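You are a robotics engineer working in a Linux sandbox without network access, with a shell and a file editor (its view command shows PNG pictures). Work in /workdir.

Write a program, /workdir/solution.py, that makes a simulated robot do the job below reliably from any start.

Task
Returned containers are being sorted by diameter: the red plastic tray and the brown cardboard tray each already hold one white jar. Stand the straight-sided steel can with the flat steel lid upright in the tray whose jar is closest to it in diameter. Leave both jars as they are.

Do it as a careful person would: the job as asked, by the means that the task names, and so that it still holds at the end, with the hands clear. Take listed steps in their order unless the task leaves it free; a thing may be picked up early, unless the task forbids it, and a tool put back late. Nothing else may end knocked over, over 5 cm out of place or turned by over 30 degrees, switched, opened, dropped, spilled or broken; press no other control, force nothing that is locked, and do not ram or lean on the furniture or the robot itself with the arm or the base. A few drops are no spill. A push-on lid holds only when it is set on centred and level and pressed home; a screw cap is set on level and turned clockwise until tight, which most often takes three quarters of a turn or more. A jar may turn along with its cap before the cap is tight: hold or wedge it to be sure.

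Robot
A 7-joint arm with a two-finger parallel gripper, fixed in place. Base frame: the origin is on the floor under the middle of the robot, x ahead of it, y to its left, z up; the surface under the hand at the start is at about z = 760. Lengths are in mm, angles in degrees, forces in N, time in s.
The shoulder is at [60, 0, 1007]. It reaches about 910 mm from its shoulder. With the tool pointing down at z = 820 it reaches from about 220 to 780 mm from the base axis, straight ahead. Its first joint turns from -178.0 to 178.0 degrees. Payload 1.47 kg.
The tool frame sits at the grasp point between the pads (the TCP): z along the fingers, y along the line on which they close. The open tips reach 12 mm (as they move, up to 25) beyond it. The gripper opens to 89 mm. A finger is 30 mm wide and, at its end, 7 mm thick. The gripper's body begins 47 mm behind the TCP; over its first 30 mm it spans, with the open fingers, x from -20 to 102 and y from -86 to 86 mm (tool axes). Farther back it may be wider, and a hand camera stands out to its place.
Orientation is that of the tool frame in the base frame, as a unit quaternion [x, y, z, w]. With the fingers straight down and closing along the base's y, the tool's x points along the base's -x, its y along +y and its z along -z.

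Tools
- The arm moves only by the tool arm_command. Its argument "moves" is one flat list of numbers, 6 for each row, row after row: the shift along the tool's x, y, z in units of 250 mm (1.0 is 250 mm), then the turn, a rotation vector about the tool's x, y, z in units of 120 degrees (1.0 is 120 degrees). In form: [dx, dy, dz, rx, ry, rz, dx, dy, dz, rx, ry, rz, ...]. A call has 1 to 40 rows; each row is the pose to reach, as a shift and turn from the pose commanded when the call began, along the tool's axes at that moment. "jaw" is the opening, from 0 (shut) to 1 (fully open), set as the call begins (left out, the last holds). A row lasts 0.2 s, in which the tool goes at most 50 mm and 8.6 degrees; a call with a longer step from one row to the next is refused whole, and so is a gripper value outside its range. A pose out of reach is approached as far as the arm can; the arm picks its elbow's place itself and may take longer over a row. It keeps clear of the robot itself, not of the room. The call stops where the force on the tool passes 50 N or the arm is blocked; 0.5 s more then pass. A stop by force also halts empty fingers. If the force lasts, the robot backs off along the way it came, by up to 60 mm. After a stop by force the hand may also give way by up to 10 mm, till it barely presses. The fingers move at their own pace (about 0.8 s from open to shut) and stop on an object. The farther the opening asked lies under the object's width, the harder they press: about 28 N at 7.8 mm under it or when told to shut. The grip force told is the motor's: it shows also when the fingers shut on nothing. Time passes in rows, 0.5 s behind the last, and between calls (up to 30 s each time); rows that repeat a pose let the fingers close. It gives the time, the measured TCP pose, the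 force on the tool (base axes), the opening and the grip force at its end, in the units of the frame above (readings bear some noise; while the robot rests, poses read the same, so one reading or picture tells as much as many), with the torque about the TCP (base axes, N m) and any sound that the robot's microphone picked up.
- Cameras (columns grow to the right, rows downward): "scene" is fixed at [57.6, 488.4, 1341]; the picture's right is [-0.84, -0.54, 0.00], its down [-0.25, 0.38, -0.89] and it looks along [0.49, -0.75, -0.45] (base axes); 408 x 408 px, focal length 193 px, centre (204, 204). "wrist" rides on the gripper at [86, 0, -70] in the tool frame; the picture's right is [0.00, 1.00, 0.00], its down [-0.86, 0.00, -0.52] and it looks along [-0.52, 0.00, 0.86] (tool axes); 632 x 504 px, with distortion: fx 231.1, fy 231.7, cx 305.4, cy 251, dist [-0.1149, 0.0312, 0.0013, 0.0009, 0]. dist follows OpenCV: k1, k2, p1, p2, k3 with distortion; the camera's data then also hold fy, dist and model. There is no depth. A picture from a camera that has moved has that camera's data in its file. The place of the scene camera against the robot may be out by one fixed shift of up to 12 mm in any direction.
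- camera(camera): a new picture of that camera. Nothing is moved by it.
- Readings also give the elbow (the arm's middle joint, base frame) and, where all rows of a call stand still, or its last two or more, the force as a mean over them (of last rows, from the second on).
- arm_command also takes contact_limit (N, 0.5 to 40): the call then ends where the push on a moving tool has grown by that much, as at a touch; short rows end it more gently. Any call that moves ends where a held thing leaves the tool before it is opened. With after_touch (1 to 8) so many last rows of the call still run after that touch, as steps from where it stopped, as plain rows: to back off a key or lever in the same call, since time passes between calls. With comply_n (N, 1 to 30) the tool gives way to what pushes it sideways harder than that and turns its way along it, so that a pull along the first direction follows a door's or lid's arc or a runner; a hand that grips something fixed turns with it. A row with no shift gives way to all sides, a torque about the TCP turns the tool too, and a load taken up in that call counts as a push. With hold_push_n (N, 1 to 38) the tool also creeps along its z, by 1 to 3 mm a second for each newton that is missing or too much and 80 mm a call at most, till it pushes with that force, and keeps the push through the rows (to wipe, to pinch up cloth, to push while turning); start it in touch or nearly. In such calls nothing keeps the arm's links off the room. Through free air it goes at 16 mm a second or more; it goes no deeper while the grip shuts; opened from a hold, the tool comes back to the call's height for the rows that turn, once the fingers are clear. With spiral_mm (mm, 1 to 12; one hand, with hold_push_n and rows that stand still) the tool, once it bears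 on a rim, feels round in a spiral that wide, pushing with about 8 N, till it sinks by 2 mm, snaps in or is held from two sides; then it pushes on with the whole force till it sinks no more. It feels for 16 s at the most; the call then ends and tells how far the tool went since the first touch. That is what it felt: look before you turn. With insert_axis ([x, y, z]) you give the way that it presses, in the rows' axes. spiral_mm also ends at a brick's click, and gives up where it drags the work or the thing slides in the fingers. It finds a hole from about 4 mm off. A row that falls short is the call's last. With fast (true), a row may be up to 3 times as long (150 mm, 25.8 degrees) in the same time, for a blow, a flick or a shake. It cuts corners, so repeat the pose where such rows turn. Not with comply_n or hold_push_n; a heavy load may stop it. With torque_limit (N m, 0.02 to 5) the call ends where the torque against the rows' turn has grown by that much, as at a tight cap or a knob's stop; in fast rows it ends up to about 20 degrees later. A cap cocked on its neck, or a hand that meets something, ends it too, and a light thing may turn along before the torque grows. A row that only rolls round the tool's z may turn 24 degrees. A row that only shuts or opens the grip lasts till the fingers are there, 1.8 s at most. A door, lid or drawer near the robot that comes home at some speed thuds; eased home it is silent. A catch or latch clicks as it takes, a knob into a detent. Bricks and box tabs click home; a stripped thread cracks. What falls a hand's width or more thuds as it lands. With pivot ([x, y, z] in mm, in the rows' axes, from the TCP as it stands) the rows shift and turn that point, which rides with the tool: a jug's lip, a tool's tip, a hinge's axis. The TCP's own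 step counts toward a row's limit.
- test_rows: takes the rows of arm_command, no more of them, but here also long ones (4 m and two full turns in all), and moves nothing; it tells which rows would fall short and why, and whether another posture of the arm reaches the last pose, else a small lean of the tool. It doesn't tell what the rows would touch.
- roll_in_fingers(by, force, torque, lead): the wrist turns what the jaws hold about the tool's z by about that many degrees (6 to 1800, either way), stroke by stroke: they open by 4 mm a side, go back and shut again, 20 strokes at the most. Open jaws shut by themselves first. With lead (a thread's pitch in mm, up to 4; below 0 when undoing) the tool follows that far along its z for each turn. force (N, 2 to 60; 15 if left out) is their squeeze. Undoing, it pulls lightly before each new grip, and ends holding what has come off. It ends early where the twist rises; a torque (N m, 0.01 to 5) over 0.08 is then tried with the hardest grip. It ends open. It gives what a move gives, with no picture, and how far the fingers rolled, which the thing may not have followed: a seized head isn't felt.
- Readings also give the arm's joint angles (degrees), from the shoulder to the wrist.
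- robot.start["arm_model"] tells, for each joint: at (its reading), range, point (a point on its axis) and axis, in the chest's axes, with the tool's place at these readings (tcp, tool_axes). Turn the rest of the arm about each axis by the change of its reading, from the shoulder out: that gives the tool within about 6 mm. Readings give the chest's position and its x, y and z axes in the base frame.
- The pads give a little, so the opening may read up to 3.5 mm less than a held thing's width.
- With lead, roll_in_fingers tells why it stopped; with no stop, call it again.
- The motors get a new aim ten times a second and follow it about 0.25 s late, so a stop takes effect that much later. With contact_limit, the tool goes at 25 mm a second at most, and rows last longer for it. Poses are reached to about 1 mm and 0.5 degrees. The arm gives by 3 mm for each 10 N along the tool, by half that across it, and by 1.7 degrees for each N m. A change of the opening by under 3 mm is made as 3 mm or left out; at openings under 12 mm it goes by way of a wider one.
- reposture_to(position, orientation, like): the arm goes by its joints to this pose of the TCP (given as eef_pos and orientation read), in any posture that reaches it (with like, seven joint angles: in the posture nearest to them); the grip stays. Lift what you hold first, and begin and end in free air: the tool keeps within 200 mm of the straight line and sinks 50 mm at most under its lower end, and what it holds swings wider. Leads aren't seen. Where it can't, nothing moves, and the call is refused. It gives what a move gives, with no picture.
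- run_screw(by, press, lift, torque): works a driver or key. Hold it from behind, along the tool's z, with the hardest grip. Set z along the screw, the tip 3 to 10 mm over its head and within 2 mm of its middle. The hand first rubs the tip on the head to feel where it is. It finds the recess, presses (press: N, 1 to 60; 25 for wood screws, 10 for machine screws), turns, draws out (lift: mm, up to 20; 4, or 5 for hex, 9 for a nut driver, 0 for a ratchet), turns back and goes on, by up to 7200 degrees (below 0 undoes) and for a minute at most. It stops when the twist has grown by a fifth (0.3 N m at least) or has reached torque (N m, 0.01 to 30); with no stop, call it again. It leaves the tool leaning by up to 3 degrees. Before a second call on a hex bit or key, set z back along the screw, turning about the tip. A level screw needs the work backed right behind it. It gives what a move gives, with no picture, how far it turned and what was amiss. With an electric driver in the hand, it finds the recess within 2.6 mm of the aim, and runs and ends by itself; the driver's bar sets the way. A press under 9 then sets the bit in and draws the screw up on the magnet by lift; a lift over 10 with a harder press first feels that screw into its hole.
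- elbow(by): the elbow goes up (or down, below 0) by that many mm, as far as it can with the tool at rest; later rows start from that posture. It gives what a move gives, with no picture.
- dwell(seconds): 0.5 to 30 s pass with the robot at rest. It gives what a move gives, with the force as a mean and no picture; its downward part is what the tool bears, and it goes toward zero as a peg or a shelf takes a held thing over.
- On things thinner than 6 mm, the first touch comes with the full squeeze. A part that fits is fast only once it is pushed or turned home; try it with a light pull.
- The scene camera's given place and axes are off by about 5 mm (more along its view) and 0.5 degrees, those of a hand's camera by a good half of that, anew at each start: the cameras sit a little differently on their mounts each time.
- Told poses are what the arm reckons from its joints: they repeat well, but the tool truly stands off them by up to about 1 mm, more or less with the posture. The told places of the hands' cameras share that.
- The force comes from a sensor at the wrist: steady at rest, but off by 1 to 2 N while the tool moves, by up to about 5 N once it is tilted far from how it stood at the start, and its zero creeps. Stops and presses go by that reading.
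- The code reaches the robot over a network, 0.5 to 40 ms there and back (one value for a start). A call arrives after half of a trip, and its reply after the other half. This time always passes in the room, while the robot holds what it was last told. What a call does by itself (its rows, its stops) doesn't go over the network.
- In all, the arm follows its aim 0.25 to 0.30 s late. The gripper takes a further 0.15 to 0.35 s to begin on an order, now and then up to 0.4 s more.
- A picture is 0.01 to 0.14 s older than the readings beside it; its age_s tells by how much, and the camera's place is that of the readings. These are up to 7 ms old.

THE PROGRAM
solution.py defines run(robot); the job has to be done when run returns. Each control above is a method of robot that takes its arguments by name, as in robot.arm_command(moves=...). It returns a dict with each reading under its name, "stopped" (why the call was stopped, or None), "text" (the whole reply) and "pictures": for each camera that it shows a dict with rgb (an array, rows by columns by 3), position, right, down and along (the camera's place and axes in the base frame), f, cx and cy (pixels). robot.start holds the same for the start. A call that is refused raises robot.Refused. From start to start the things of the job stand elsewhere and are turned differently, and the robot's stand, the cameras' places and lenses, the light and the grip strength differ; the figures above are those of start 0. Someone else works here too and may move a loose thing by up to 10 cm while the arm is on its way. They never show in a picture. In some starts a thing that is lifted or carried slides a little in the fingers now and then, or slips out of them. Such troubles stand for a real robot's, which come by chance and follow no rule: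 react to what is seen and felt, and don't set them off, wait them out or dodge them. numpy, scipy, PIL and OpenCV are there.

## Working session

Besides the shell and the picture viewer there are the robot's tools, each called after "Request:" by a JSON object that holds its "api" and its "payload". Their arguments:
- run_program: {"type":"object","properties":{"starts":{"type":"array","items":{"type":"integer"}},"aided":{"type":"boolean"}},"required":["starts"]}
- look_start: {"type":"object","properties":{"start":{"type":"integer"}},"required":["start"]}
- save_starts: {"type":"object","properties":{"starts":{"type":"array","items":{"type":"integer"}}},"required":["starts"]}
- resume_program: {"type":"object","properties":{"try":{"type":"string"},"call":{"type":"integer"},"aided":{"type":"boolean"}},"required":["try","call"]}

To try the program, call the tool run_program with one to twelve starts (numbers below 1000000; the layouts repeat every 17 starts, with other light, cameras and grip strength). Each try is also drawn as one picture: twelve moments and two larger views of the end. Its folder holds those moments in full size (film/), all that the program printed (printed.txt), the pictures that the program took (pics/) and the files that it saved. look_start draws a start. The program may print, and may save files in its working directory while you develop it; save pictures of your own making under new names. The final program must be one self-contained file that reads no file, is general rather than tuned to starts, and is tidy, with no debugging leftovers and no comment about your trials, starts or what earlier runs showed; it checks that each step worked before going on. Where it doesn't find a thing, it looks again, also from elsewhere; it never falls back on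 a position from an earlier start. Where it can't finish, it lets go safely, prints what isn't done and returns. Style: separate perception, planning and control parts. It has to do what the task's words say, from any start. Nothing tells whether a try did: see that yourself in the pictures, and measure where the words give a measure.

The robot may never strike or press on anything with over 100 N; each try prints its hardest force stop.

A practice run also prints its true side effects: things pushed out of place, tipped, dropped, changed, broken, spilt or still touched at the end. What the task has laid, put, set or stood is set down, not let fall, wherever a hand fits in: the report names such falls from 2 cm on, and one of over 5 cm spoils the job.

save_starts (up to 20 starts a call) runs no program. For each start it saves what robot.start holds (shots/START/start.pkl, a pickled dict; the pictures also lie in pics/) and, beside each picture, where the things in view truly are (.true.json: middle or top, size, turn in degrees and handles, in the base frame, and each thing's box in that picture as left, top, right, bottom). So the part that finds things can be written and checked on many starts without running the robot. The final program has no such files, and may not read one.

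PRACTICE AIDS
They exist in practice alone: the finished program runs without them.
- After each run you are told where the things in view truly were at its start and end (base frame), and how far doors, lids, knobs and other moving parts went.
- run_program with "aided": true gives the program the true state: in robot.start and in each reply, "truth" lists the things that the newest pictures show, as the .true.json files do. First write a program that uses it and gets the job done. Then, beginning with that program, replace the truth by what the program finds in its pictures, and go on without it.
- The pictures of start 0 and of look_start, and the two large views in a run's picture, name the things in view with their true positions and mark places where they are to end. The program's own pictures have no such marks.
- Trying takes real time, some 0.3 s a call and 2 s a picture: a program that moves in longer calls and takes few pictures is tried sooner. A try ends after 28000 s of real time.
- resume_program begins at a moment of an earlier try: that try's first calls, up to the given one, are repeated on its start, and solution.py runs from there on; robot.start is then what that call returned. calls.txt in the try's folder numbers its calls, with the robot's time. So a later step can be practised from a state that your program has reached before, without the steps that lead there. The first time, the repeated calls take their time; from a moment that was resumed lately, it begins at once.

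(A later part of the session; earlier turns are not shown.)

```bash
cd /workdir/dev; wc -l p*.py devlog.py build.sh; cat build.sh; cat p0_head.py; cat p1_perc.py
```

```text
  120 p0_head.py
  456 p1_perc.py
  203 p2_plan.py
  131 p3_ctrl.py
  230 p4_job.py
   24 devlog.py
    2 build.sh
 1166 total
#!/bin/bash
cd /workdir/dev; cat p0_head.py p1_perc.py p2_plan.py p3_ctrl.py p4_job.py > final.py; cat final.py "$@" > ../solution.py; python3 -m py_compile ../solution.py
"""Stand the steel can in the tray whose jar is closest to it in diameter.

Lengths are in mm, angles in degrees, forces in N; places are in the base frame.
The parts are: geometry, perception, planning, control, and the job that joins them.
"""
from dataclasses import dataclass, replace

import cv2
import numpy as np
from scipy.ndimage import gaussian_filter1d, maximum_filter
from scipy.optimize import least_squares
from scipy.spatial.transform import Rotation

TABLE_Z = 760.0
WORK_AREA = ((180.0, -480.0), (1020.0, 480.0))   # x, y corners of the searched part of the table
UP = np.array([0.0, 0.0, 1.0])

MAX_OPENING = 89.0
CAMERA_AT = np.array([86.0, 0.0, -70.0])         # wrist camera in the tool frame
CAMERA_PITCH = 31.0                              # tool lean at which that camera looks straight down
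WALL = 5.0                                       # thickness of a tray's floor and walls


class Trouble(Exception):
    """The job cannot be carried on; the message says what is missing."""


# ------------------------------------------------------------------ geometry

def heading(angle):
    return np.array([np.cos(np.radians(angle)), np.sin(np.radians(angle))])


def bearing(vector):
    return float(np.degrees(np.arctan2(vector[1], vector[0])))


def wrap(angle, period=360.0):
    return (angle + period / 2) % period - period / 2


def at_height(xy, z):
    xy = np.asarray(xy, float)[..., :2]
    return np.concatenate([xy, np.broadcast_to(z, xy.shape[:-1])[..., None]], -1)


def length(vectors):
    return np.linalg.norm(vectors, axis=-1)


def tool_frame(azimuth, lean):
    """Tool axes (columns): fingers leaning from straight down toward the azimuth, camera on that side."""
    turn = Rotation.from_euler("yz", [-lean, azimuth], degrees=True).as_matrix()
    return turn @ np.diag([1.0, -1.0, -1.0])


def attitude(frame):
    """The azimuth and lean of such a frame."""
    return bearing(frame[:, 0]), float(np.degrees(np.arcsin(frame[2, 0])))


@dataclass
class Container:
    """An upright can or jar: the middle of its lid's top, the lid's radius and the body's."""
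    top: np.ndarray
    lid_radius: float
    radius: float = 0.0
    height: float = 0.0

    @property
    def xy(self):
        return self.top[:2]

    @property
    def outer_radius(self):
        return max(self.radius, self.lid_radius)

    def distance(self, points):
        side = np.maximum(length(points[..., :2] - self.xy) - self.outer_radius, 0)
        return np.hypot(side, np.maximum(points[..., 2] - self.top[2], 0))


@dataclass
class Grip:
    """How the can sits in the fingers: at this lean of the tool it is upright, with the
    middle of its lid's top that far ahead of the TCP and above it."""
    lean: float
    ahead: float
    above: float

    def differs_from(self, other):
        return np.hypot(self.ahead - other.ahead, self.above - other.above) > 7


@dataclass
class Tray:
    """An open box, given by the outer edge of its rim."""
    name: str
    xy: np.ndarray
    yaw: float
    half: np.ndarray
    rim_z: float
    jar: Container = None

    @property
    def axes(self):
        return np.array([heading(self.yaw), heading(self.yaw + 90)])

    def outside_by(self, points):
        """Horizontal distance beyond the rim's outer edge, below zero within it."""
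        over = np.abs((points[..., :2] - self.xy) @ self.axes.T) - self.half
        return length(np.maximum(over, 0)) + np.minimum(over.max(-1), 0)

    def distance(self, points):
        """Distance to the nearest wall or the jar."""
        side = np.maximum(np.abs(self.outside_by(points) + WALL / 2) - WALL / 2, 0)
        to_wall = np.hypot(side, np.maximum(points[..., 2] - self.rim_z, 0))
        return np.minimum(to_wall, self.jar.distance(points))


# ---------------------------------------------------------------- perception

TRAY_HUES = {"red tray": (-15.0, 12.0), "cardboard tray": (20.0, 42.0)}
CELL = 2.0                                       # size of a cell in maps of the table


def box_corners(xs, ys, zs):
    return np.array([[x, y, z] for x in xs for y in ys for z in zs], float)


def grid_over(low, high):
    xs, ys = (np.arange(a, b + CELL, CELL) for a, b in zip(low, high))
    return np.stack(np.meshgrid(xs, ys, indexing="ij"), -1)


def grid_around(xy, reach):
    return grid_over(np.asarray(xy) - reach, np.asarray(xy) + reach)


def sharp_edges(detail):
    """Steps and thin lines, faint or strong: per pixel a vector of doubled angle, of length 1 at most."""
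    def slope(image):
        return cv2.Sobel(image, -1, 1, 0, scale=1 / 8) + 1j * cv2.Sobel(image, -1, 0, 1, scale=1 / 8)

    step = slope(detail)
    parts = np.concatenate([step, 1.4 * slope(step.real.copy()), 1.4 * slope(step.imag.copy())], axis=2)
    directed = (parts ** 2).sum(2)
    directed = cv2.GaussianBlur(np.dstack([directed.real, directed.imag]), (0, 0), 1.0)
    energy = cv2.GaussianBlur((np.abs(parts) ** 2).sum(2), (0, 0), 1.0)
    grain = np.percentile(energy, 30) + 0.005
    return (directed / (maximum_filter(energy, 5) + 2 * grain)[..., None]).astype(np.float32)


class View:
    """A white-balanced wrist picture with the pose it was taken from."""

    def __init__(self, picture, tcp, frame, opening, mount_error):
        self.picture, self.tcp, self.frame, self.opening = picture, tcp, frame, opening
        self.axes = np.array([picture["right"], picture["down"], picture["along"]])
        rgb = cv2.GaussianBlur(picture["rgb"].astype(np.float32), (0, 0), 0.8)
        brightest, darkest = rgb.max(2), rgb.min(2)
        pale = (darkest > 0.7 * brightest) & (brightest > np.percentile(brightest, 60))
        unclipped = pale & (brightest < 250)
        white = np.median(rgb[unclipped if unclipped.any() else brightest >= 0], axis=0)
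        rgb = np.clip(rgb * (0.75 / white), 0, 1).astype(np.float32)
        self.lab = cv2.cvtColor(rgb, cv2.COLOR_RGB2Lab)
        self.hsv = cv2.cvtColor(rgb, cv2.COLOR_RGB2HSV)
        self.detail = self.lab - cv2.GaussianBlur(self.lab, (0, 0), 2.5)
        self.edges = sharp_edges(self.detail)
        self.remount(mount_error)

    def remount(self, mount_error):
        """Correct the camera's told place (tool axes) and mask what the hand hides."""
        self.origin = self.picture["position"] + self.frame @ mount_error
        self.open_view = np.zeros(self.lab.shape[:2], np.uint8)
        self.open_view[3:-3, 3:-3] = 1
        pad, tip = self.opening / 2, 10 + (MAX_OPENING - self.opening) / 3
        self.hide(self.from_tool(box_corners((23, -20), (-60, -40, 0, 40, 60), (-45, -70))))
        finger = box_corners((-15, 18), (pad - 2, pad + 10), (tip, -22))
        knuckle = box_corners((-12, 18), (pad - 2, pad + 16), (-18, -36))
        link = box_corners((-12, 20), (pad, pad + 20), (-30, -70))
        for part in (finger, knuckle, link):
            for side in (1, -1):
                self.hide(self.from_tool(part * [1, side, 1]))

    def from_tool(self, points):
        return self.tcp + points @ self.frame.T

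    def from_level(self, points):
        """Points given as ahead of the TCP, to its left and above it."""
        return self.tcp + points @ Rotation.from_euler("z", attitude(self.frame)[0], degrees=True).as_matrix().T

    def hide(self, points):
        """Leave out the pixels within the outline of these points."""
        pixels = np.clip(self.project(points), -4000, 4000).astype(np.int32)
        cv2.fillConvexPoly(self.open_view, cv2.convexHull(pixels), 0)

    def hide_held(self, can, grip):
        ring = [grip.ahead, 0] + (can.lid_radius + 4) * heading(np.arange(0, 360, 15)).T
        self.hide(self.from_level(np.vstack([at_height(ring, grip.above + 3),
                                             at_height(ring, grip.above - can.height - 3)])))

    def project(self, points):
        lens = self.picture
        q = (points - self.origin) @ self.axes.T
        depth = np.maximum(q[..., 2], 1.0)
        u, v = np.clip(q[..., 0] / depth, -2.5, 2.5), np.clip(q[..., 1] / depth, -2.5, 2.5)
        k1, k2, p1, p2, k3 = lens.get("dist", np.zeros(5))
        r2 = u * u + v * v
        gain = 1 + r2 * (k1 + r2 * (k2 + r2 * k3))
        column = lens["f"] * (u * gain + 2 * p1 * u * v + p2 * (r2 + 2 * u * u)) + lens["cx"]
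        row = lens.get("fy", lens["f"]) * (v * gain + p1 * (r2 + 2 * v * v) + 2 * p2 * u * v) + lens["cy"]
        return np.stack([column, row], -1)

    def sample(self, image, points):
        """The image's values at a 2-D array of points, and whether each is in sight."""
        pixels = self.project(points).astype(np.float32)
        return (cv2.remap(image, pixels, None, cv2.INTER_LINEAR),
                cv2.remap(self.open_view, pixels, None, cv2.INTER_NEAREST) > 0)

    def pixel_size(self, point):
        return length(point - self.origin) / self.picture["f"]

    def slant(self, point):
        """Angle from the vertical at which the point is seen."""
        return np.degrees(np.arctan2(length(point[:2] - self.origin[:2]), self.origin[2] - point[2]))

    def chroma(self):
        return length(self.lab[..., 1:])

    def tray_colour(self, name):
        """How strongly each pixel has that tray's colour, from 0 to 1."""
        low, high = TRAY_HUES[name]
        hue = wrap(self.hsv[..., 0])
        in_hue = np.clip((hue - low) / 6 + 1, 0, 1) * np.clip((high - hue) / 6 + 1, 0, 1)
        vivid = np.clip((self.hsv[..., 1] - 0.25) / 0.25, 0, 1)
        return (in_hue * vivid * np.clip((self.chroma() - 6) / 8, 0, 1)).astype(np.float32)


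def peak_offsets(strength, offsets):
    """For each row of an edge profile: where its peak lies, and how high it is."""
    strength = gaussian_filter1d(strength, 1.5, axis=1)
    return offsets[strength.argmax(1)], strength.max(1)


def finger_edges(opening):
    """Points on the pads' outline as the wrist camera sees it, and its direction there (tool frame)."""
    pad, front, back, tip, thick = opening / 2, 16.4, -12.4, 8.1, 7.1
    lines = (((front, pad + 2, tip), (front, pad + thick - 2, tip), 4),
             ((front - 5, pad, tip), (back + 5, pad, tip), 8),
             ((back, pad, tip - 5), (back, pad, tip - 24), 8),
             ((front, pad + thick, tip - 2), (front, pad + thick, tip - 10), 4))
    points = np.vstack([np.linspace(a, b, n) for a, b, n in lines])
    ways = np.vstack([np.tile(np.subtract(b, a) / length(np.subtract(b, a)), (n, 1)) for a, b, n in lines])
    return np.vstack([points, points * [1, -1, 1]]), np.vstack([ways, ways * [1, -1, 1]])


def find_mount_error(views):
    """How far the camera sits off its told place, from where the open fingers show in its pictures."""
    still_dark = np.max([view.picture["rgb"].max(2) for view in views], 0).astype(np.float32)
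    still_dark = cv2.GaussianBlur(np.minimum(still_dark, 110), (0, 0), 0.7)
    view = views[0]
    view.remount(np.zeros(3))
    points, ways = finger_edges(view.opening)
    error = np.zeros(3)

    def pixels(shift):
        return view.project(view.from_tool(points - shift))

    normals = (pixels(-ways) - pixels(error))[:, ::-1] * [1, -1]
    normals /= length(normals)[:, None]
    for reach in (18, 10, 5, 3):
        offsets = np.arange(-reach, reach + 0.1, 0.25)
        probes = (pixels(error)[:, None] + normals[:, None] * offsets[:, None]).astype(np.float32)
        profile = cv2.remap(still_dark, probes, None, cv2.INTER_LINEAR)
        found, _ = peak_offsets(np.abs(np.gradient(profile, axis=1)), offsets)
        edges = pixels(error) + normals * found[:, None]
        fit = least_squares(lambda shift: ((pixels(shift) - edges) * normals).sum(1),
                            error, loss="soft_l1", f_scale=0.5)
        error = fit.x
    return error if np.median(np.abs(fit.fun)) < 1 and length(error) < 20 else None


def slide_along_rays(points, origins, z):
    """Where the rays from the origins through the points meet the height z."""
    share = (z - origins[:, 2]) / (points[:, 2] - origins[:, 2])
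    return origins[:, :2] + share[:, None] * (points - origins)[:, :2]


def edge_field(view, grid, z):
    """Edge directions on the plane at height z, as complex numbers of doubled angle, and where it is seen."""
    plane = at_height(grid, z)
    edges, seen = view.sample(view.edges, plane)
    pixels = view.project(plane)
    to_plane = np.gradient(pixels, axis=0) + 1j * np.gradient(pixels, axis=1)
    normal = np.sqrt(edges[..., 0] + 1j * edges[..., 1])
    turned = (normal.real * to_plane[..., 0] + normal.imag * to_plane[..., 1]) ** 2
    return seen * np.abs(normal) ** 2 * turned / (np.abs(turned) + 1e-9), seen


def find_discs(views, grid, heights, radii, least):
    """Level circles that show in the views, as (score, Container), the clearest first."""
    size = int(max(radii) / CELL) + 4
    offset = CELL * (np.arange(-size, size + 1)[:, None] + 1j * np.arange(-size, size + 1))
    rings = [np.exp(-0.5 * ((np.abs(offset) - radius) / 1.0) ** 2) for radius in radii]
    turn = np.exp(2j * np.angle(offset))

    def correlate(image, kernel):
        return cv2.filter2D(image.astype(np.float32), -1, kernel.astype(np.float32),
                            borderType=cv2.BORDER_CONSTANT)

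    best = np.zeros(grid.shape[:2])
    shape = np.zeros(grid.shape)
    for z in heights:
        field, seen = (sum(parts) for parts in zip(*(edge_field(view, grid, z) for view in views)))
        for radius, ring in zip(radii, rings):
            ring = ring / ring.sum()
            votes = correlate(field.real, ring * turn.real) + correlate(field.imag, ring * turn.imag)
            score = votes / np.maximum(correlate(seen, ring), min(len(views), 2) * 0.8)
            shape[score > best] = z, radius
            best = np.maximum(best, score)
    peaks = np.argwhere((best == maximum_filter(best, 21)) & (best > least))
    found = [(best[i, j], Container(at_height(grid[i, j], shape[i, j, 0]), shape[i, j, 1])) for i, j in peaks]
    return sorted(found, key=lambda pair: -pair[0])


def rim_points(view, top, radius, reach):
    """For each seen sector of a level circle, the sharp step or line that lies close to it."""
    pixel = view.pixel_size(top)
    offsets = np.arange(-reach - 2 * pixel, reach + 2 * pixel, pixel / 4)
    normals = at_height(heading(np.arange(0, 360, 1.0)).T, 0.0)
    detail, seen = view.sample(view.detail, top + normals[:, None] * (radius + offsets)[:, None])
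    profiles = detail.reshape(40, 9, len(offsets), 3).mean(1)
    step, line = (gaussian_filter1d(profiles, 2, axis=1, order=order) for order in (1, 2))
    strength = gaussian_filter1d((step ** 2 + (4 * line) ** 2).sum(2), 2, axis=1)
    peaks = (strength == maximum_filter(strength, (1, 7))) & (np.abs(offsets) < reach + pixel)
    found = offsets[(peaks * strength ** 0.25 * np.exp(-(offsets / (reach + pixel)) ** 2)).argmax(1)]
    return (top + normals[4::9] * (radius + found)[:, None])[seen.reshape(40, -1).all(1)]


def fit_lid(views, guess, free="xyzr"):
    """Fit the free values of a lid's circle to the edges near it; None if they do not bear it out."""
    values = np.append(guess.top, guess.lid_radius)
    which = np.array([key in free for key in "xyzr"])
    for reach in (5.0, 3.0, 2.5):
        found = [rim_points(view, values[:3], values[3], reach) for view in views]
        points = np.vstack(found)
        origins = np.vstack([np.tile(view.origin, (len(part), 1)) for view, part in zip(views, found)])
        if len(views) > 1:
            # On the near side the lid's lower edge shows too, and would falsify its height.
            far_side = ((points - origins) * (points - values[:3]))[:, :2].sum(1) > 0
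            points, origins = points[far_side], origins[far_side]
        if len(points) < 16:
            return None
        slack = 0.6 + 0.4 * length(points - origins) / views[0].picture["f"]

        def misfit(trial):
            values[which] = trial
            return (length(slide_along_rays(points, origins, values[2]) - values[:2]) - values[3]) / slack

        rest = misfit(least_squares(misfit, values[which], loss="cauchy").x)
    global LASTFIT; LASTFIT = np.mean(np.abs(rest) < 1)
    if np.mean(np.abs(rest) < 1.5) < 0.5:
        return None
    return replace(guess, top=values[:3], lid_radius=values[3])


def body_radius(views, container, radii, white):
    """Which of the radii the body under a lid has, by its two sides in slanted views; None if they do not show."""
    heights = np.arange(TABLE_Z + 15, container.top[2] - 18, 2.0)
    votes = np.zeros(len(radii))
    for view in views:
        if len(heights) == 0 or not 20 < view.slant(container.top) < 50:
            continue
        away = container.xy - view.origin[:2]
        spread = np.degrees(np.arcsin(np.minimum(radii / length(away), 1)))
        for side in (1, -1):
            outline = container.xy + radii[:, None] * heading(bearing(away) + side * (90 + spread)).T
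            lab, seen = view.sample(view.lab, np.array([at_height(outline, z) for z in heights]))
            whiteness = lab[..., 0] - length(lab[..., 1:])
            drop = -gaussian_filter1d(whiteness, 2, axis=1, order=1) * seen.all(1)[:, None]
            drop = gaussian_filter1d(drop, 4, axis=0)
            edge = np.maximum(drop, 0) if white else np.abs(drop)
            votes += (edge / (edge.max(1, keepdims=True) + (0.5 if white else 0.1))).sum(0)
    global LASTVOTES; LASTVOTES = votes.max()
    return float(radii[votes.argmax()]) if votes.max() > 8 else None


def looks_like_steel(views, container):
    """Whether the lid is an even, colourless mid grey in the steepest view that shows it."""
    patch = at_height(grid_around(container.xy, container.lid_radius / 2), container.top[2])
    for view in sorted(views, key=lambda v: v.slant(container.top)):
        lab, seen = view.sample(view.lab, patch)
        if seen.mean() > 0.5:
            lightness, *tint = np.median(lab[seen], axis=0)
            global LASTCOL; LASTCOL = lightness, length(tint), lab[seen][:, 0].std()
            return 35 < lightness < 78 and length(tint) < 6 and lab[seen][:, 0].std() < 5
    return False


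def find_can_lids(views, grid, heights):
    """Steel discs over the table that the fingers can span, as (score, Container), the clearest first."""
    discs = find_discs(views, grid, heights, np.arange(30, MAX_OPENING / 2, 1.5), least=0.2)
    return [(score, disc) for score, disc in discs
            if disc.xy[0] > WORK_AREA[0][0] + disc.lid_radius and looks_like_steel(views, disc)]


def guess_cans(views):
    """Where the can may stand, from overviews taken one by one; the likeliest place first."""
    found = [(score - 0.005 * max(view.slant(disc.top) - 30, 0), disc) for view in views
             for score, disc in find_can_lids([view], grid_over(*WORK_AREA), [TABLE_Z + 110])]
    guesses = []
    for score, disc in sorted(found, key=lambda pair: -pair[0]):
        if score > 0.25 and all(length(disc.xy - other.xy) > 60 for other in guesses):
            guesses.append(disc)
    return guesses


def measure_can(views, guess):
    """The can near the guess, if the views show a steel lid on a body about as wide; else None."""
    for _, disc in find_can_lids(views, grid_around(guess.xy, 160), TABLE_Z + np.arange(80, 150, 6))[:3]:
        can = fit_lid(views, disc)
        if can is not None and looks_like_steel(views, can):
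            can.radius = body_radius(views, can, can.lid_radius + np.arange(-7, 0.1, 0.25), white=False)
            if can.radius is not None:
                return replace(can, height=can.top[2] - TABLE_Z)
    return None


def track_lid(view, known, reach):
    """A known container's present place within reach of its last one, from one view; None if not seen."""
    grid = grid_around(known.xy, reach + known.lid_radius + 6)
    for _, disc in find_discs([view], grid, [known.top[2]], [known.lid_radius], least=0.22)[:3]:
        found = fit_lid([view], replace(known, top=disc.top), free="xy")
        if found is not None and length(found.xy - known.xy) < reach:
            return found
    return None


def find_trays(view, name):
    """Rough rectangles of that tray's colour and of a tray's size, the fullest first."""
    grid = grid_over(*WORK_AREA)
    z = TABLE_Z + 80
    colour, seen = view.sample(view.tray_colour(name), at_height(grid, z))
    mask = cv2.morphologyEx(((colour > 0.5) & seen).astype(np.uint8), cv2.MORPH_CLOSE, np.ones((3, 3)))
    mask = cv2.morphologyEx(mask, cv2.MORPH_OPEN, np.ones((3, 3)))
    found = []
    for contour in cv2.findContours(mask, cv2.RETR_EXTERNAL, cv2.CHAIN_APPROX_SIMPLE)[0]:
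        middle, size, angle = cv2.minAreaRect(grid[contour[:, 0, 1], contour[:, 0, 0]].astype(np.float32))
        area = cv2.contourArea(contour) * CELL ** 2
        if min(size) > 100 and max(size) < 400 and area > 0.4 * np.prod(size):
            found.append((area, Tray(name, np.array(middle), angle, np.array(size) / 2, z)))
    return [tray for _, tray in sorted(found, key=lambda pair: -pair[0])]


def guess_trays(views, name):
    """Where that tray may stand, from overviews; the one seen most steeply first."""
    found = [(view.slant(at_height(tray.xy, tray.rim_z)), tray) for view in views for tray in find_trays(view, name)]
    return [tray for _, tray in sorted(found, key=lambda pair: pair[0])]


def tray_edges(view, tray, reach):
    """Where a tray's colour ends within reach of its rim: the points, their sides, and how many were looked for."""
    sides = np.repeat([[1, 0], [-1, 0], [0, 1], [0, -1]], 20, axis=0)
    on_rim = sides + sides[:, ::-1] * np.tile(np.linspace(-0.85, 0.85, 20), 4)[:, None]
    rim = at_height(tray.xy + (on_rim * tray.half) @ tray.axes, tray.rim_z)
    normals = at_height(sides @ tray.axes, 0.0)
    offsets = np.arange(-reach, reach + 0.1, 0.4)
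    profile, seen = view.sample(view.tray_colour(tray.name), rim[:, None] + normals[:, None] * offsets[:, None])
    found, drop = peak_offsets(-np.gradient(profile, offsets, axis=1), offsets)
    # Only where the wall's outer face is turned away is the rim the tray's outline.
    in_sight = seen.all(1) & (((rim - view.origin) * normals).sum(1) > 0)
    clear = in_sight & (drop > 0.08)
    return (rim + normals * found[:, None])[clear], sides[clear], in_sight.sum()


def fit_tray(views, guess, resize=True):
    """Fit a tray's rim to where its colour ends; None if the views do not bear it out."""
    def tray_from(values):
        tray = replace(guess, xy=values[:2], yaw=values[2])
        return replace(tray, half=values[3:5], rim_z=values[5]) if resize else tray

    values = np.array([*guess.xy, guess.yaw, *guess.half, guess.rim_z])[:6 if resize else 3]
    for reach in (30, 15, 6, 4):
        points, which, looked_at = zip(*(tray_edges(view, tray_from(values), reach) for view in views))
        origins = np.vstack([np.tile(view.origin, (len(part), 1)) for view, part in zip(views, points)])
        points, which = np.vstack(points), np.vstack(which)
        if len(points) < 15 or len(np.unique(which, axis=0)) < (4 if resize else 2):
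            return None
        start = values

        def misfit(trial):
            t = tray_from(trial)
            local = (slide_along_rays(points, origins, t.rim_z) - t.xy) @ t.axes.T
            return np.append((local * which).sum(1) - np.abs(which) @ t.half, 0.02 * (trial - start))

        fit = least_squares(misfit, values, loss="cauchy", f_scale=reach / 4)
        values = fit.x
    return tray_from(values) if np.sum(np.abs(fit.fun[:len(points)]) < 2) > 0.6 * sum(looked_at) else None


def measure_jar(views, tray):
    """The jar in a tray: a lid that is not steel on a pale body. None if there is none."""
    grid = grid_around(tray.xy, tray.half.max() + 20)
    for _, disc in find_discs(views, grid, TABLE_Z + np.arange(55, 170, 6), np.arange(22, 54, 2.0), least=0.2)[:5]:
        if tray.outside_by(disc.xy) > -disc.lid_radius or looks_like_steel(views, disc):
            continue
        jar = fit_lid(views, disc)
        if jar is not None:
            jar.radius = body_radius(views, jar, jar.lid_radius + np.arange(-8, 25, 0.25), white=True)
            if jar.radius is not None:
                return jar
    return None


def measure_tray(views, guess):
    """The tray near the guess with its jar, from views of which the first is from above; else None."""
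    near = [t for t in find_trays(views[0], guess.name) if length(t.xy - guess.xy) < 200]
    tray = fit_tray(views, near[0]) if near else None
    if tray is None or not 25 < tray.rim_z - TABLE_Z < 160:
        return None
    tray.jar = measure_jar(views, tray)
    return tray if tray.jar is not None else None


def track_tray(view, known):
    """The present places of a known tray and its jar, from one view; None if either is not seen."""
    jar = track_lid(view, known.jar, 130)
    if jar is None:
        return None
    for guess in (known, replace(known, xy=known.xy + jar.xy - known.jar.xy)):
        tray = fit_tray([view], guess, resize=False)
        if tray is not None and tray.outside_by(jar.xy) < WALL - jar.radius:
            return replace(tray, jar=jar)
    return None


def rim_is_missing(view, tray):
    """Whether the view shows a good part of where the tray's rim should be, and mostly no rim there."""
    points, _, looked_at = tray_edges(view, tray, 7)
    return looked_at >= 12 and len(points) < 0.4 * looked_at


def measure_grip(view, can, grip):
    """How the can sits in the fingers now, from the outline of its lid; None if that is not seen."""
    shifts = box_corners(grip.ahead + np.arange(-15, 16), (-1.5, 0, 1.5), np.arange(-28, 5) + grip.above)
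    circle = at_height(can.lid_radius * heading(np.arange(0, 360, 6)).T, 0.0)
    lids = view.from_level(shifts[:, None] + circle)
    pixels = view.project(lids) @ [1, 1j]
    along = np.roll(pixels, 1, axis=1) - np.roll(pixels, -1, axis=1)
    edges = view.sample(view.edges, lids)[0] @ [1, 1j]
    scores = -(edges * np.conj(along / np.abs(along)) ** 2).real.mean(1)
    ahead, _, above = shifts[scores.argmax()]
    global LASTFIT; LASTFIT = scores.max()
    return replace(grip, ahead=ahead, above=above) if scores.max() > 0.3 else None


def clutter_map(views, can):
    """A function that gives, for points near the can, the distance to anything that is not bare table."""
    grid = grid_around(can.xy, 260)
    bare = np.zeros(grid.shape[:2], bool)
    for view in reversed(views):
        lab, seen = view.sample(view.lab, at_height(grid, TABLE_Z))
        bare[seen] = ((length(lab[..., 1:]) < 7) & (lab[..., 0] > 35))[seen]
    bare |= length(grid - can.xy) < can.lid_radius + 5
    bare = cv2.morphologyEx(bare.astype(np.uint8), cv2.MORPH_CLOSE, np.ones((3, 3)))
    bare = cv2.morphologyEx(bare, cv2.MORPH_OPEN, np.ones((15, 15)))
    distance = cv2.distanceTransform(bare, cv2.DIST_L2, 3) * CELL

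    def room_at(points):
        cells = np.clip(np.rint((points[..., :2] - grid[0, 0]) / CELL), 0, len(grid) - 1).astype(int)
        return distance[cells[..., 0], cells[..., 1]]

    return room_at
```

```bash
cd /workdir/dev; cat p2_plan.py; cat p3_ctrl.py
```

```text
# ------------------------------------------------------------------ planning

MAST_XY = np.array([-100.0, 165.0])              # the post on the robot's stand
PASS_OVER = 28.0                                 # gap under the carried can
HAND_GAP = 6.0                                   # least gap between the hand and a tray or jar


def hand_outline():
    """Points on the open hand, its camera and its plug box (tool frame)."""
    pad = MAX_OPENING / 2
    half = np.vstack([box_corners((-15, 0, 16), (pad, pad + 9), (12, -5, -22)),
                      box_corners((-13, 15), (pad + 17,), (-22, -35)),
                      box_corners((-20, 20), (0, 30, 60, 86), (-47, -77)),
                      box_corners((-38, 38), (0, 30), (-100, -150)),
                      box_corners((-66, -54, -42), (0, 15), (-85, -125)),
                      box_corners((70, 102), (0, 25), (-47, -77))])
    return np.vstack([half, half * [1, -1, 1]])


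HAND = hand_outline()


@dataclass
class Pose:
    tcp: np.ndarray
    azimuth: float
    lean: float

    @property
    def frame(self):
        return tool_frame(self.azimuth, self.lean)

    def at(self, xy=None, z=None):
        return replace(self, tcp=at_height(self.tcp if xy is None else xy, self.tcp[2] if z is None else z))

    def raised(self, by):
        return self.at(z=self.tcp[2] + by)


class Reach:
    """What the arm can reach with its elbow up, from the link lengths of its model."""

    def __init__(self, start):
        model = start["arm_model"]
        points = np.array(model["point"], float)
        tool_z = np.array(model["tool_axes"][2], float)
        last_link = np.array(model["tcp"]) - points[5]
        self.shoulder = np.array(start["chest position"]) + points[1]
        self.upper_arm, self.forearm = length(points[3] - points[1]), length(points[5] - points[3])
        self.hand = last_link @ tool_z
        self.hand_offset = length(last_link - self.hand * tool_z)

    def wrist(self, pose):
        """The wrist's place from the shoulder."""
        tool_z = pose.frame[:, 2]
        behind = pose.tcp - self.hand * tool_z - self.shoulder
        across = behind - (behind @ tool_z) * tool_z
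        return behind - self.hand_offset * across / max(length(across), 1e-6)

    def elbow(self, pose):
        """The elbow's place when it is as high as it can be."""
        wrist = self.wrist(pose)
        span = length(wrist)
        fold = np.arccos(min((span ** 2 + self.upper_arm ** 2 - self.forearm ** 2) / (2 * span * self.upper_arm), 1))
        rise = np.arctan2(wrist[2], length(wrist[:2])) + fold
        return self.shoulder + self.upper_arm * np.append(np.cos(rise) * heading(bearing(wrist)), np.sin(rise))

    def strain(self, pose):
        """Zero for an easy pose, more as the arm gets stretched or cramped, infinite where it cannot go."""
        wrist = self.wrist(pose)
        span, turn = length(wrist), bearing(wrist)
        spare = self.upper_arm + self.forearm - span
        if spare < 2 or span < 150 or abs(turn) > 100 or abs(turn - pose.azimuth) > 140:
            return np.inf
        from_mast, from_axis = length(self.elbow(pose)[:2] - MAST_XY), length(wrist[:2])
        if from_mast < 115 or from_axis < 100:
            return np.inf
        return (max(10 - spare, 0) + 0.02 * max(260 - span, 0)
                + 0.1 * max(150 - from_mast, 0) + 0.1 * max(160 - from_axis, 0))

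    def posture(self, pose):
        """Joint angles of the plain elbow-up kind, roughly at that pose."""
        turn = bearing(self.wrist(pose))
        return [turn, -20.0, 0.0, 120.0, 0.0, 60.0, turn - pose.azimuth]

    def bearing_of(self, xy):
        return bearing(xy[:2] - self.shoulder[:2])


def cheapest(options):
    """The (cost, choice) of least cost; (inf, None) if there is none that can be done."""
    return min([(np.inf, None)] + options, key=lambda option: option[0])


def plan_view(reach, camera, target):
    """A pose that brings the camera to that place, or near it, with the target clear of the fingers."""
    best_way = tool_frame(0, CAMERA_PITCH - 5).T @ -UP
    radial = reach.bearing_of(camera)
    options = []
    for shift in (0, -30, 30, -60, 60, -100, 100, -160):
        place = camera + at_height(shift * heading(radial), 0.0)
        sight = (target - place) / length(target - place)
        for turn in (0, -30, 30, -60, 60, -90, 90):
            for lean in (0, 15, CAMERA_PITCH, 45):
                frame = tool_frame(radial + turn, lean)
                pose = Pose(place - frame @ CAMERA_AT, radial + turn, lean)
                way = frame.T @ sight
                off_middle = np.degrees(np.arccos(np.clip(way @ best_way, -1, 1)))
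                toward_hand = max(np.degrees(np.arctan2(-way[0], way[2])) - CAMERA_PITCH, 0)
                cost = 0.5 * off_middle + toward_hand + 0.15 * abs(turn) + 0.5 * abs(shift)
                options.append((cost + 3 * reach.strain(pose), pose))
    return cheapest(options)[1]


def choose_tray(trays, can):
    return min(trays, key=lambda tray: abs(tray.jar.radius - can.radius))


def stands_in(can, tray):
    return tray.outside_by(can.xy) < WALL - can.radius


def room_for(can, tray, spots):
    """The gap that the can would have all round at these spots of the tray."""
    to_jar = length(spots - tray.jar.xy) - tray.jar.outer_radius
    return np.minimum(-tray.outside_by(spots) - WALL, to_jar) - can.outer_radius


def carry_height(can, tray, grip):
    """The height of the TCP at which the held can passes over rim and jar."""
    return max(tray.rim_z, tray.jar.top[2]) + PASS_OVER + can.height - grip.above


def standing_pose(can, grip, foot, azimuth):
    """The pose at which the held can stands upright with its foot at that point."""
    return Pose(foot + at_height(-grip.ahead * heading(azimuth), can.height - grip.above), azimuth, grip.lean)


def plan_placing(reach, can, tray, grip):
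    """The cost and the pose at which the held can stands in the tray, clear of everything."""
    spots = grid_around(tray.xy, tray.half.max()).reshape(-1, 2)
    room = room_for(can, tray, spots)
    band = np.rint(length(spots - reach.shoulder[:2]) / 4)
    roomiest = [np.flatnonzero(band == b)[room[band == b].argmax()] for b in np.unique(band[room > 3])]
    best = (np.inf, None)
    for index in sorted(roomiest, key=lambda i: -room[i]):
        tightness = max(34 - room[index], 0)
        if tightness >= best[0]:
            break
        foot = at_height(spots[index], TABLE_Z + WALL)
        for turn in (0, -10, 10, -20, 20, -30, 30, -45, 45):
            pose = standing_pose(can, grip, foot, reach.bearing_of(foot) + turn)
            strain = max(reach.strain(pose), reach.strain(pose.at(z=carry_height(can, tray, grip))))
            gap = tray.distance(pose.tcp + HAND @ pose.frame.T).min() if strain < np.inf else 0
            if gap >= HAND_GAP:
                best = cheapest([best, (tightness + strain + max(16 - gap, 0) + 0.03 * abs(turn), pose)])
    return best


def plan_overlook(reach, tray, over_spot):
    """A pose short of the spot and above it, from which the camera sees tray and jar past the held can."""
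    camera = over_spot.frame @ CAMERA_AT
    slant = 0.85 * over_spot.lean + 2            # halfway between the can and the picture's edge
    options = [(1000.0, over_spot)]
    for higher in (10, 40, 70):
        z = over_spot.tcp[2] + higher
        back = (z + camera[2] - tray.rim_z) * np.tan(np.radians(slant)) * heading(over_spot.azimuth)
        pose = over_spot.at((tray.xy + tray.jar.xy) / 2 - back - camera[:2], z)
        options.append((reach.strain(pose) - 0.03 * higher, pose))
    return cheapest(options)[1]


def plan_grasp(reach, can, trays, room_at, lean, depth):
    """The cost and the pose round the lid with that lean, from the side where the hand has the most room."""
    options = []
    for turn in range(-130, 131, 10):
        pose = Pose(can.top - depth * UP, reach.bearing_of(can.xy) + turn, lean)
        hand = pose.tcp + HAND @ pose.frame.T
        gap = min(tray.distance(hand).min() for tray in trays)
        lowness = np.maximum(TABLE_Z + 165 - hand[:, 2], 0)
        crowding = np.sum(lowness * np.maximum(1 - room_at(hand) / 15, 0)) / lowness.sum()
        if gap >= HAND_GAP / 2:
            strain = max(reach.strain(pose), reach.strain(pose.raised(150)))
            options.append((strain + 40 * crowding + max(20 - gap, 0) + 0.03 * abs(turn), pose))
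    return cheapest(options)


def plan_pick(reach, can, tray, trays, room_at):
    """The pose to take the can at, or None.

    The can stays upright only if the hand keeps its lean, so the lean has to suit the tray as well:
    leaning lets the hand reach farther.
    """
    options = []
    for lean in range(0, 51, 5):
        for depth in (21, 15, 9):
            place_cost, spot = plan_placing(reach, can, tray, Grip(lean, 0.0, depth))
            if spot is not None:
                grasp_cost, grasp = plan_grasp(reach, can, trays, room_at, lean, depth)
                options.append((place_cost + grasp_cost + 0.2 * lean - 0.4 * depth, grasp))
    return cheapest(options)[1]


# ------------------------------------------------------------------- control

SAFE_Z = 1060.0                                  # TCP height at which the empty hand may swing round
CLEAR_Z = 1000.0                                 # TCP height at which it is clear of everything


class Setback(Exception):
    """A step did not work; the job can be taken up again after a new look."""


class Arm:
    """Moves the hand and takes pictures with it."""

    def __init__(self, robot):
        self.robot = robot
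        self.reach = Reach(robot.start)
        self.reading = robot.start
        self.mount_error = np.zeros(3)

    @property
    def tcp(self):
        return np.array(self.reading["eef_pos"], float)

    @property
    def frame(self):
        return Rotation.from_quat(self.reading["orientation"]).as_matrix()

    @property
    def pose(self):
        return Pose(self.tcp, *attitude(self.frame))

    @property
    def opening(self):
        return self.reading["gripper_width"]

    def is_at(self, pose, within=4.0):
        turn = Rotation.from_matrix(self.frame.T @ pose.frame).magnitude()
        return length(self.tcp - pose.tcp) < within and np.degrees(turn) < 3

    def _send(self, tcps, frames, **options):
        """Run through these poses, one to a row; tells whether the call was stopped."""
        rows = [np.append(self.frame.T @ (tcp - self.tcp) / 250,
                          Rotation.from_matrix(self.frame.T @ frame).as_rotvec(degrees=True) / 120)
                for tcp, frame in zip(tcps, frames)]
        self.reading = self.robot.arm_command(moves=np.ravel(rows).tolist(), **options)
        return self.reading["stopped"] is not None

    def move(self, goal, step=40.0, **options):
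        """Go straight to the goal, by that many mm a row; tells whether the move was stopped."""
        start = self.pose
        turn = np.hypot(goal.azimuth - start.azimuth, goal.lean - start.lean)
        rows = int(max(length(goal.tcp - start.tcp) / step, turn / 7)) + 1
        shares = np.arange(1, rows + 1) / rows
        for part in np.array_split(shares, -(-rows // 40)):
            tcps = [start.tcp + s * (goal.tcp - start.tcp) for s in part]
            frames = [tool_frame(start.azimuth + s * (goal.azimuth - start.azimuth),
                                 start.lean + s * (goal.lean - start.lean)) for s in part]
            if self._send(tcps, frames, **options):
                return True
        return False

    def rise_to(self, z, step=30.0):
        """Go straight up, if the hand is lower than that."""
        rows = int((z - self.tcp[2]) / step) + 1
        if z > self.tcp[2] + 2:
            self._send(np.linspace(self.tcp, at_height(self.tcp, z), rows + 1)[1:], [self.frame] * rows)

    def reposture(self, goal):
        """Swing the empty hand to the goal by the joints, into the plain elbow-up posture."""
        self.rise_to(SAFE_Z)
        high = goal.at(z=max(goal.tcp[2], SAFE_Z))
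        self.reading = self.robot.reposture_to(
            position=high.tcp.tolist(), orientation=Rotation.from_matrix(high.frame).as_quat().tolist(),
            like=self.reach.posture(high))

    def travel(self, goal):
        """Bring the empty hand to a pose in free air."""
        self.rise_to(min(goal.tcp[2], 970.0))
        self.move(goal)
        if not self.is_at(goal, within=10):
            try:
                self.reposture(goal)
            except self.robot.Refused as refusal:
                raise Setback(f"the arm cannot get to {goal.tcp.round()}") from refusal
            self.move(goal)
        if not self.is_at(goal, within=10):
            raise Setback(f"the arm did not get to {goal.tcp.round()}")
        self.keep_elbow_up()

    def keep_elbow_up(self):
        sag = self.reach.elbow(self.pose)[2] - self.reading["elbow"][2]
        if sag > 70:
            self.reading = self.robot.elbow(by=float(sag))

    def lower_until_touch(self, goal):
        """Go gently toward the goal; tells whether something has stopped the hand, twice at one height."""
        for _ in range(5):
            before = self.tcp[2]
            if not self.move(goal, step=5, contact_limit=4):
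                return False
            if before - self.tcp[2] < 3:
                return True
        return False

    def set_jaw(self, jaw):
        self._send([self.tcp], [self.frame], jaw=jaw)

    def open_jaw(self):
        if self.opening < MAX_OPENING - 3:
            self.set_jaw(1.0)

    def look(self):
        picture = self.robot.camera(camera="wrist")["pictures"]["wrist"]
        return View(picture, self.tcp, self.frame, self.opening, self.mount_error)

    def look_from(self, camera, target):
        pose = plan_view(self.reach, np.asarray(camera, float), np.asarray(target, float))
        if pose is None:
            raise Setback(f"the camera cannot be brought near {np.round(camera)}")
        self.travel(pose)
        return self.look()

    def look_round(self, point, height, swing=0.0):
        """A view from over the point, and a slanted one from either side."""
        radial = self.reach.bearing_of(point)
        over = point + at_height(-25 * heading(radial), height)
        side = at_height(0.6 * height * heading(radial + swing + 90), 0.0)
        right, middle, left = (self.look_from(over + k * side, point) for k in (-1, 0, 1))
        return [middle, right, left]
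```

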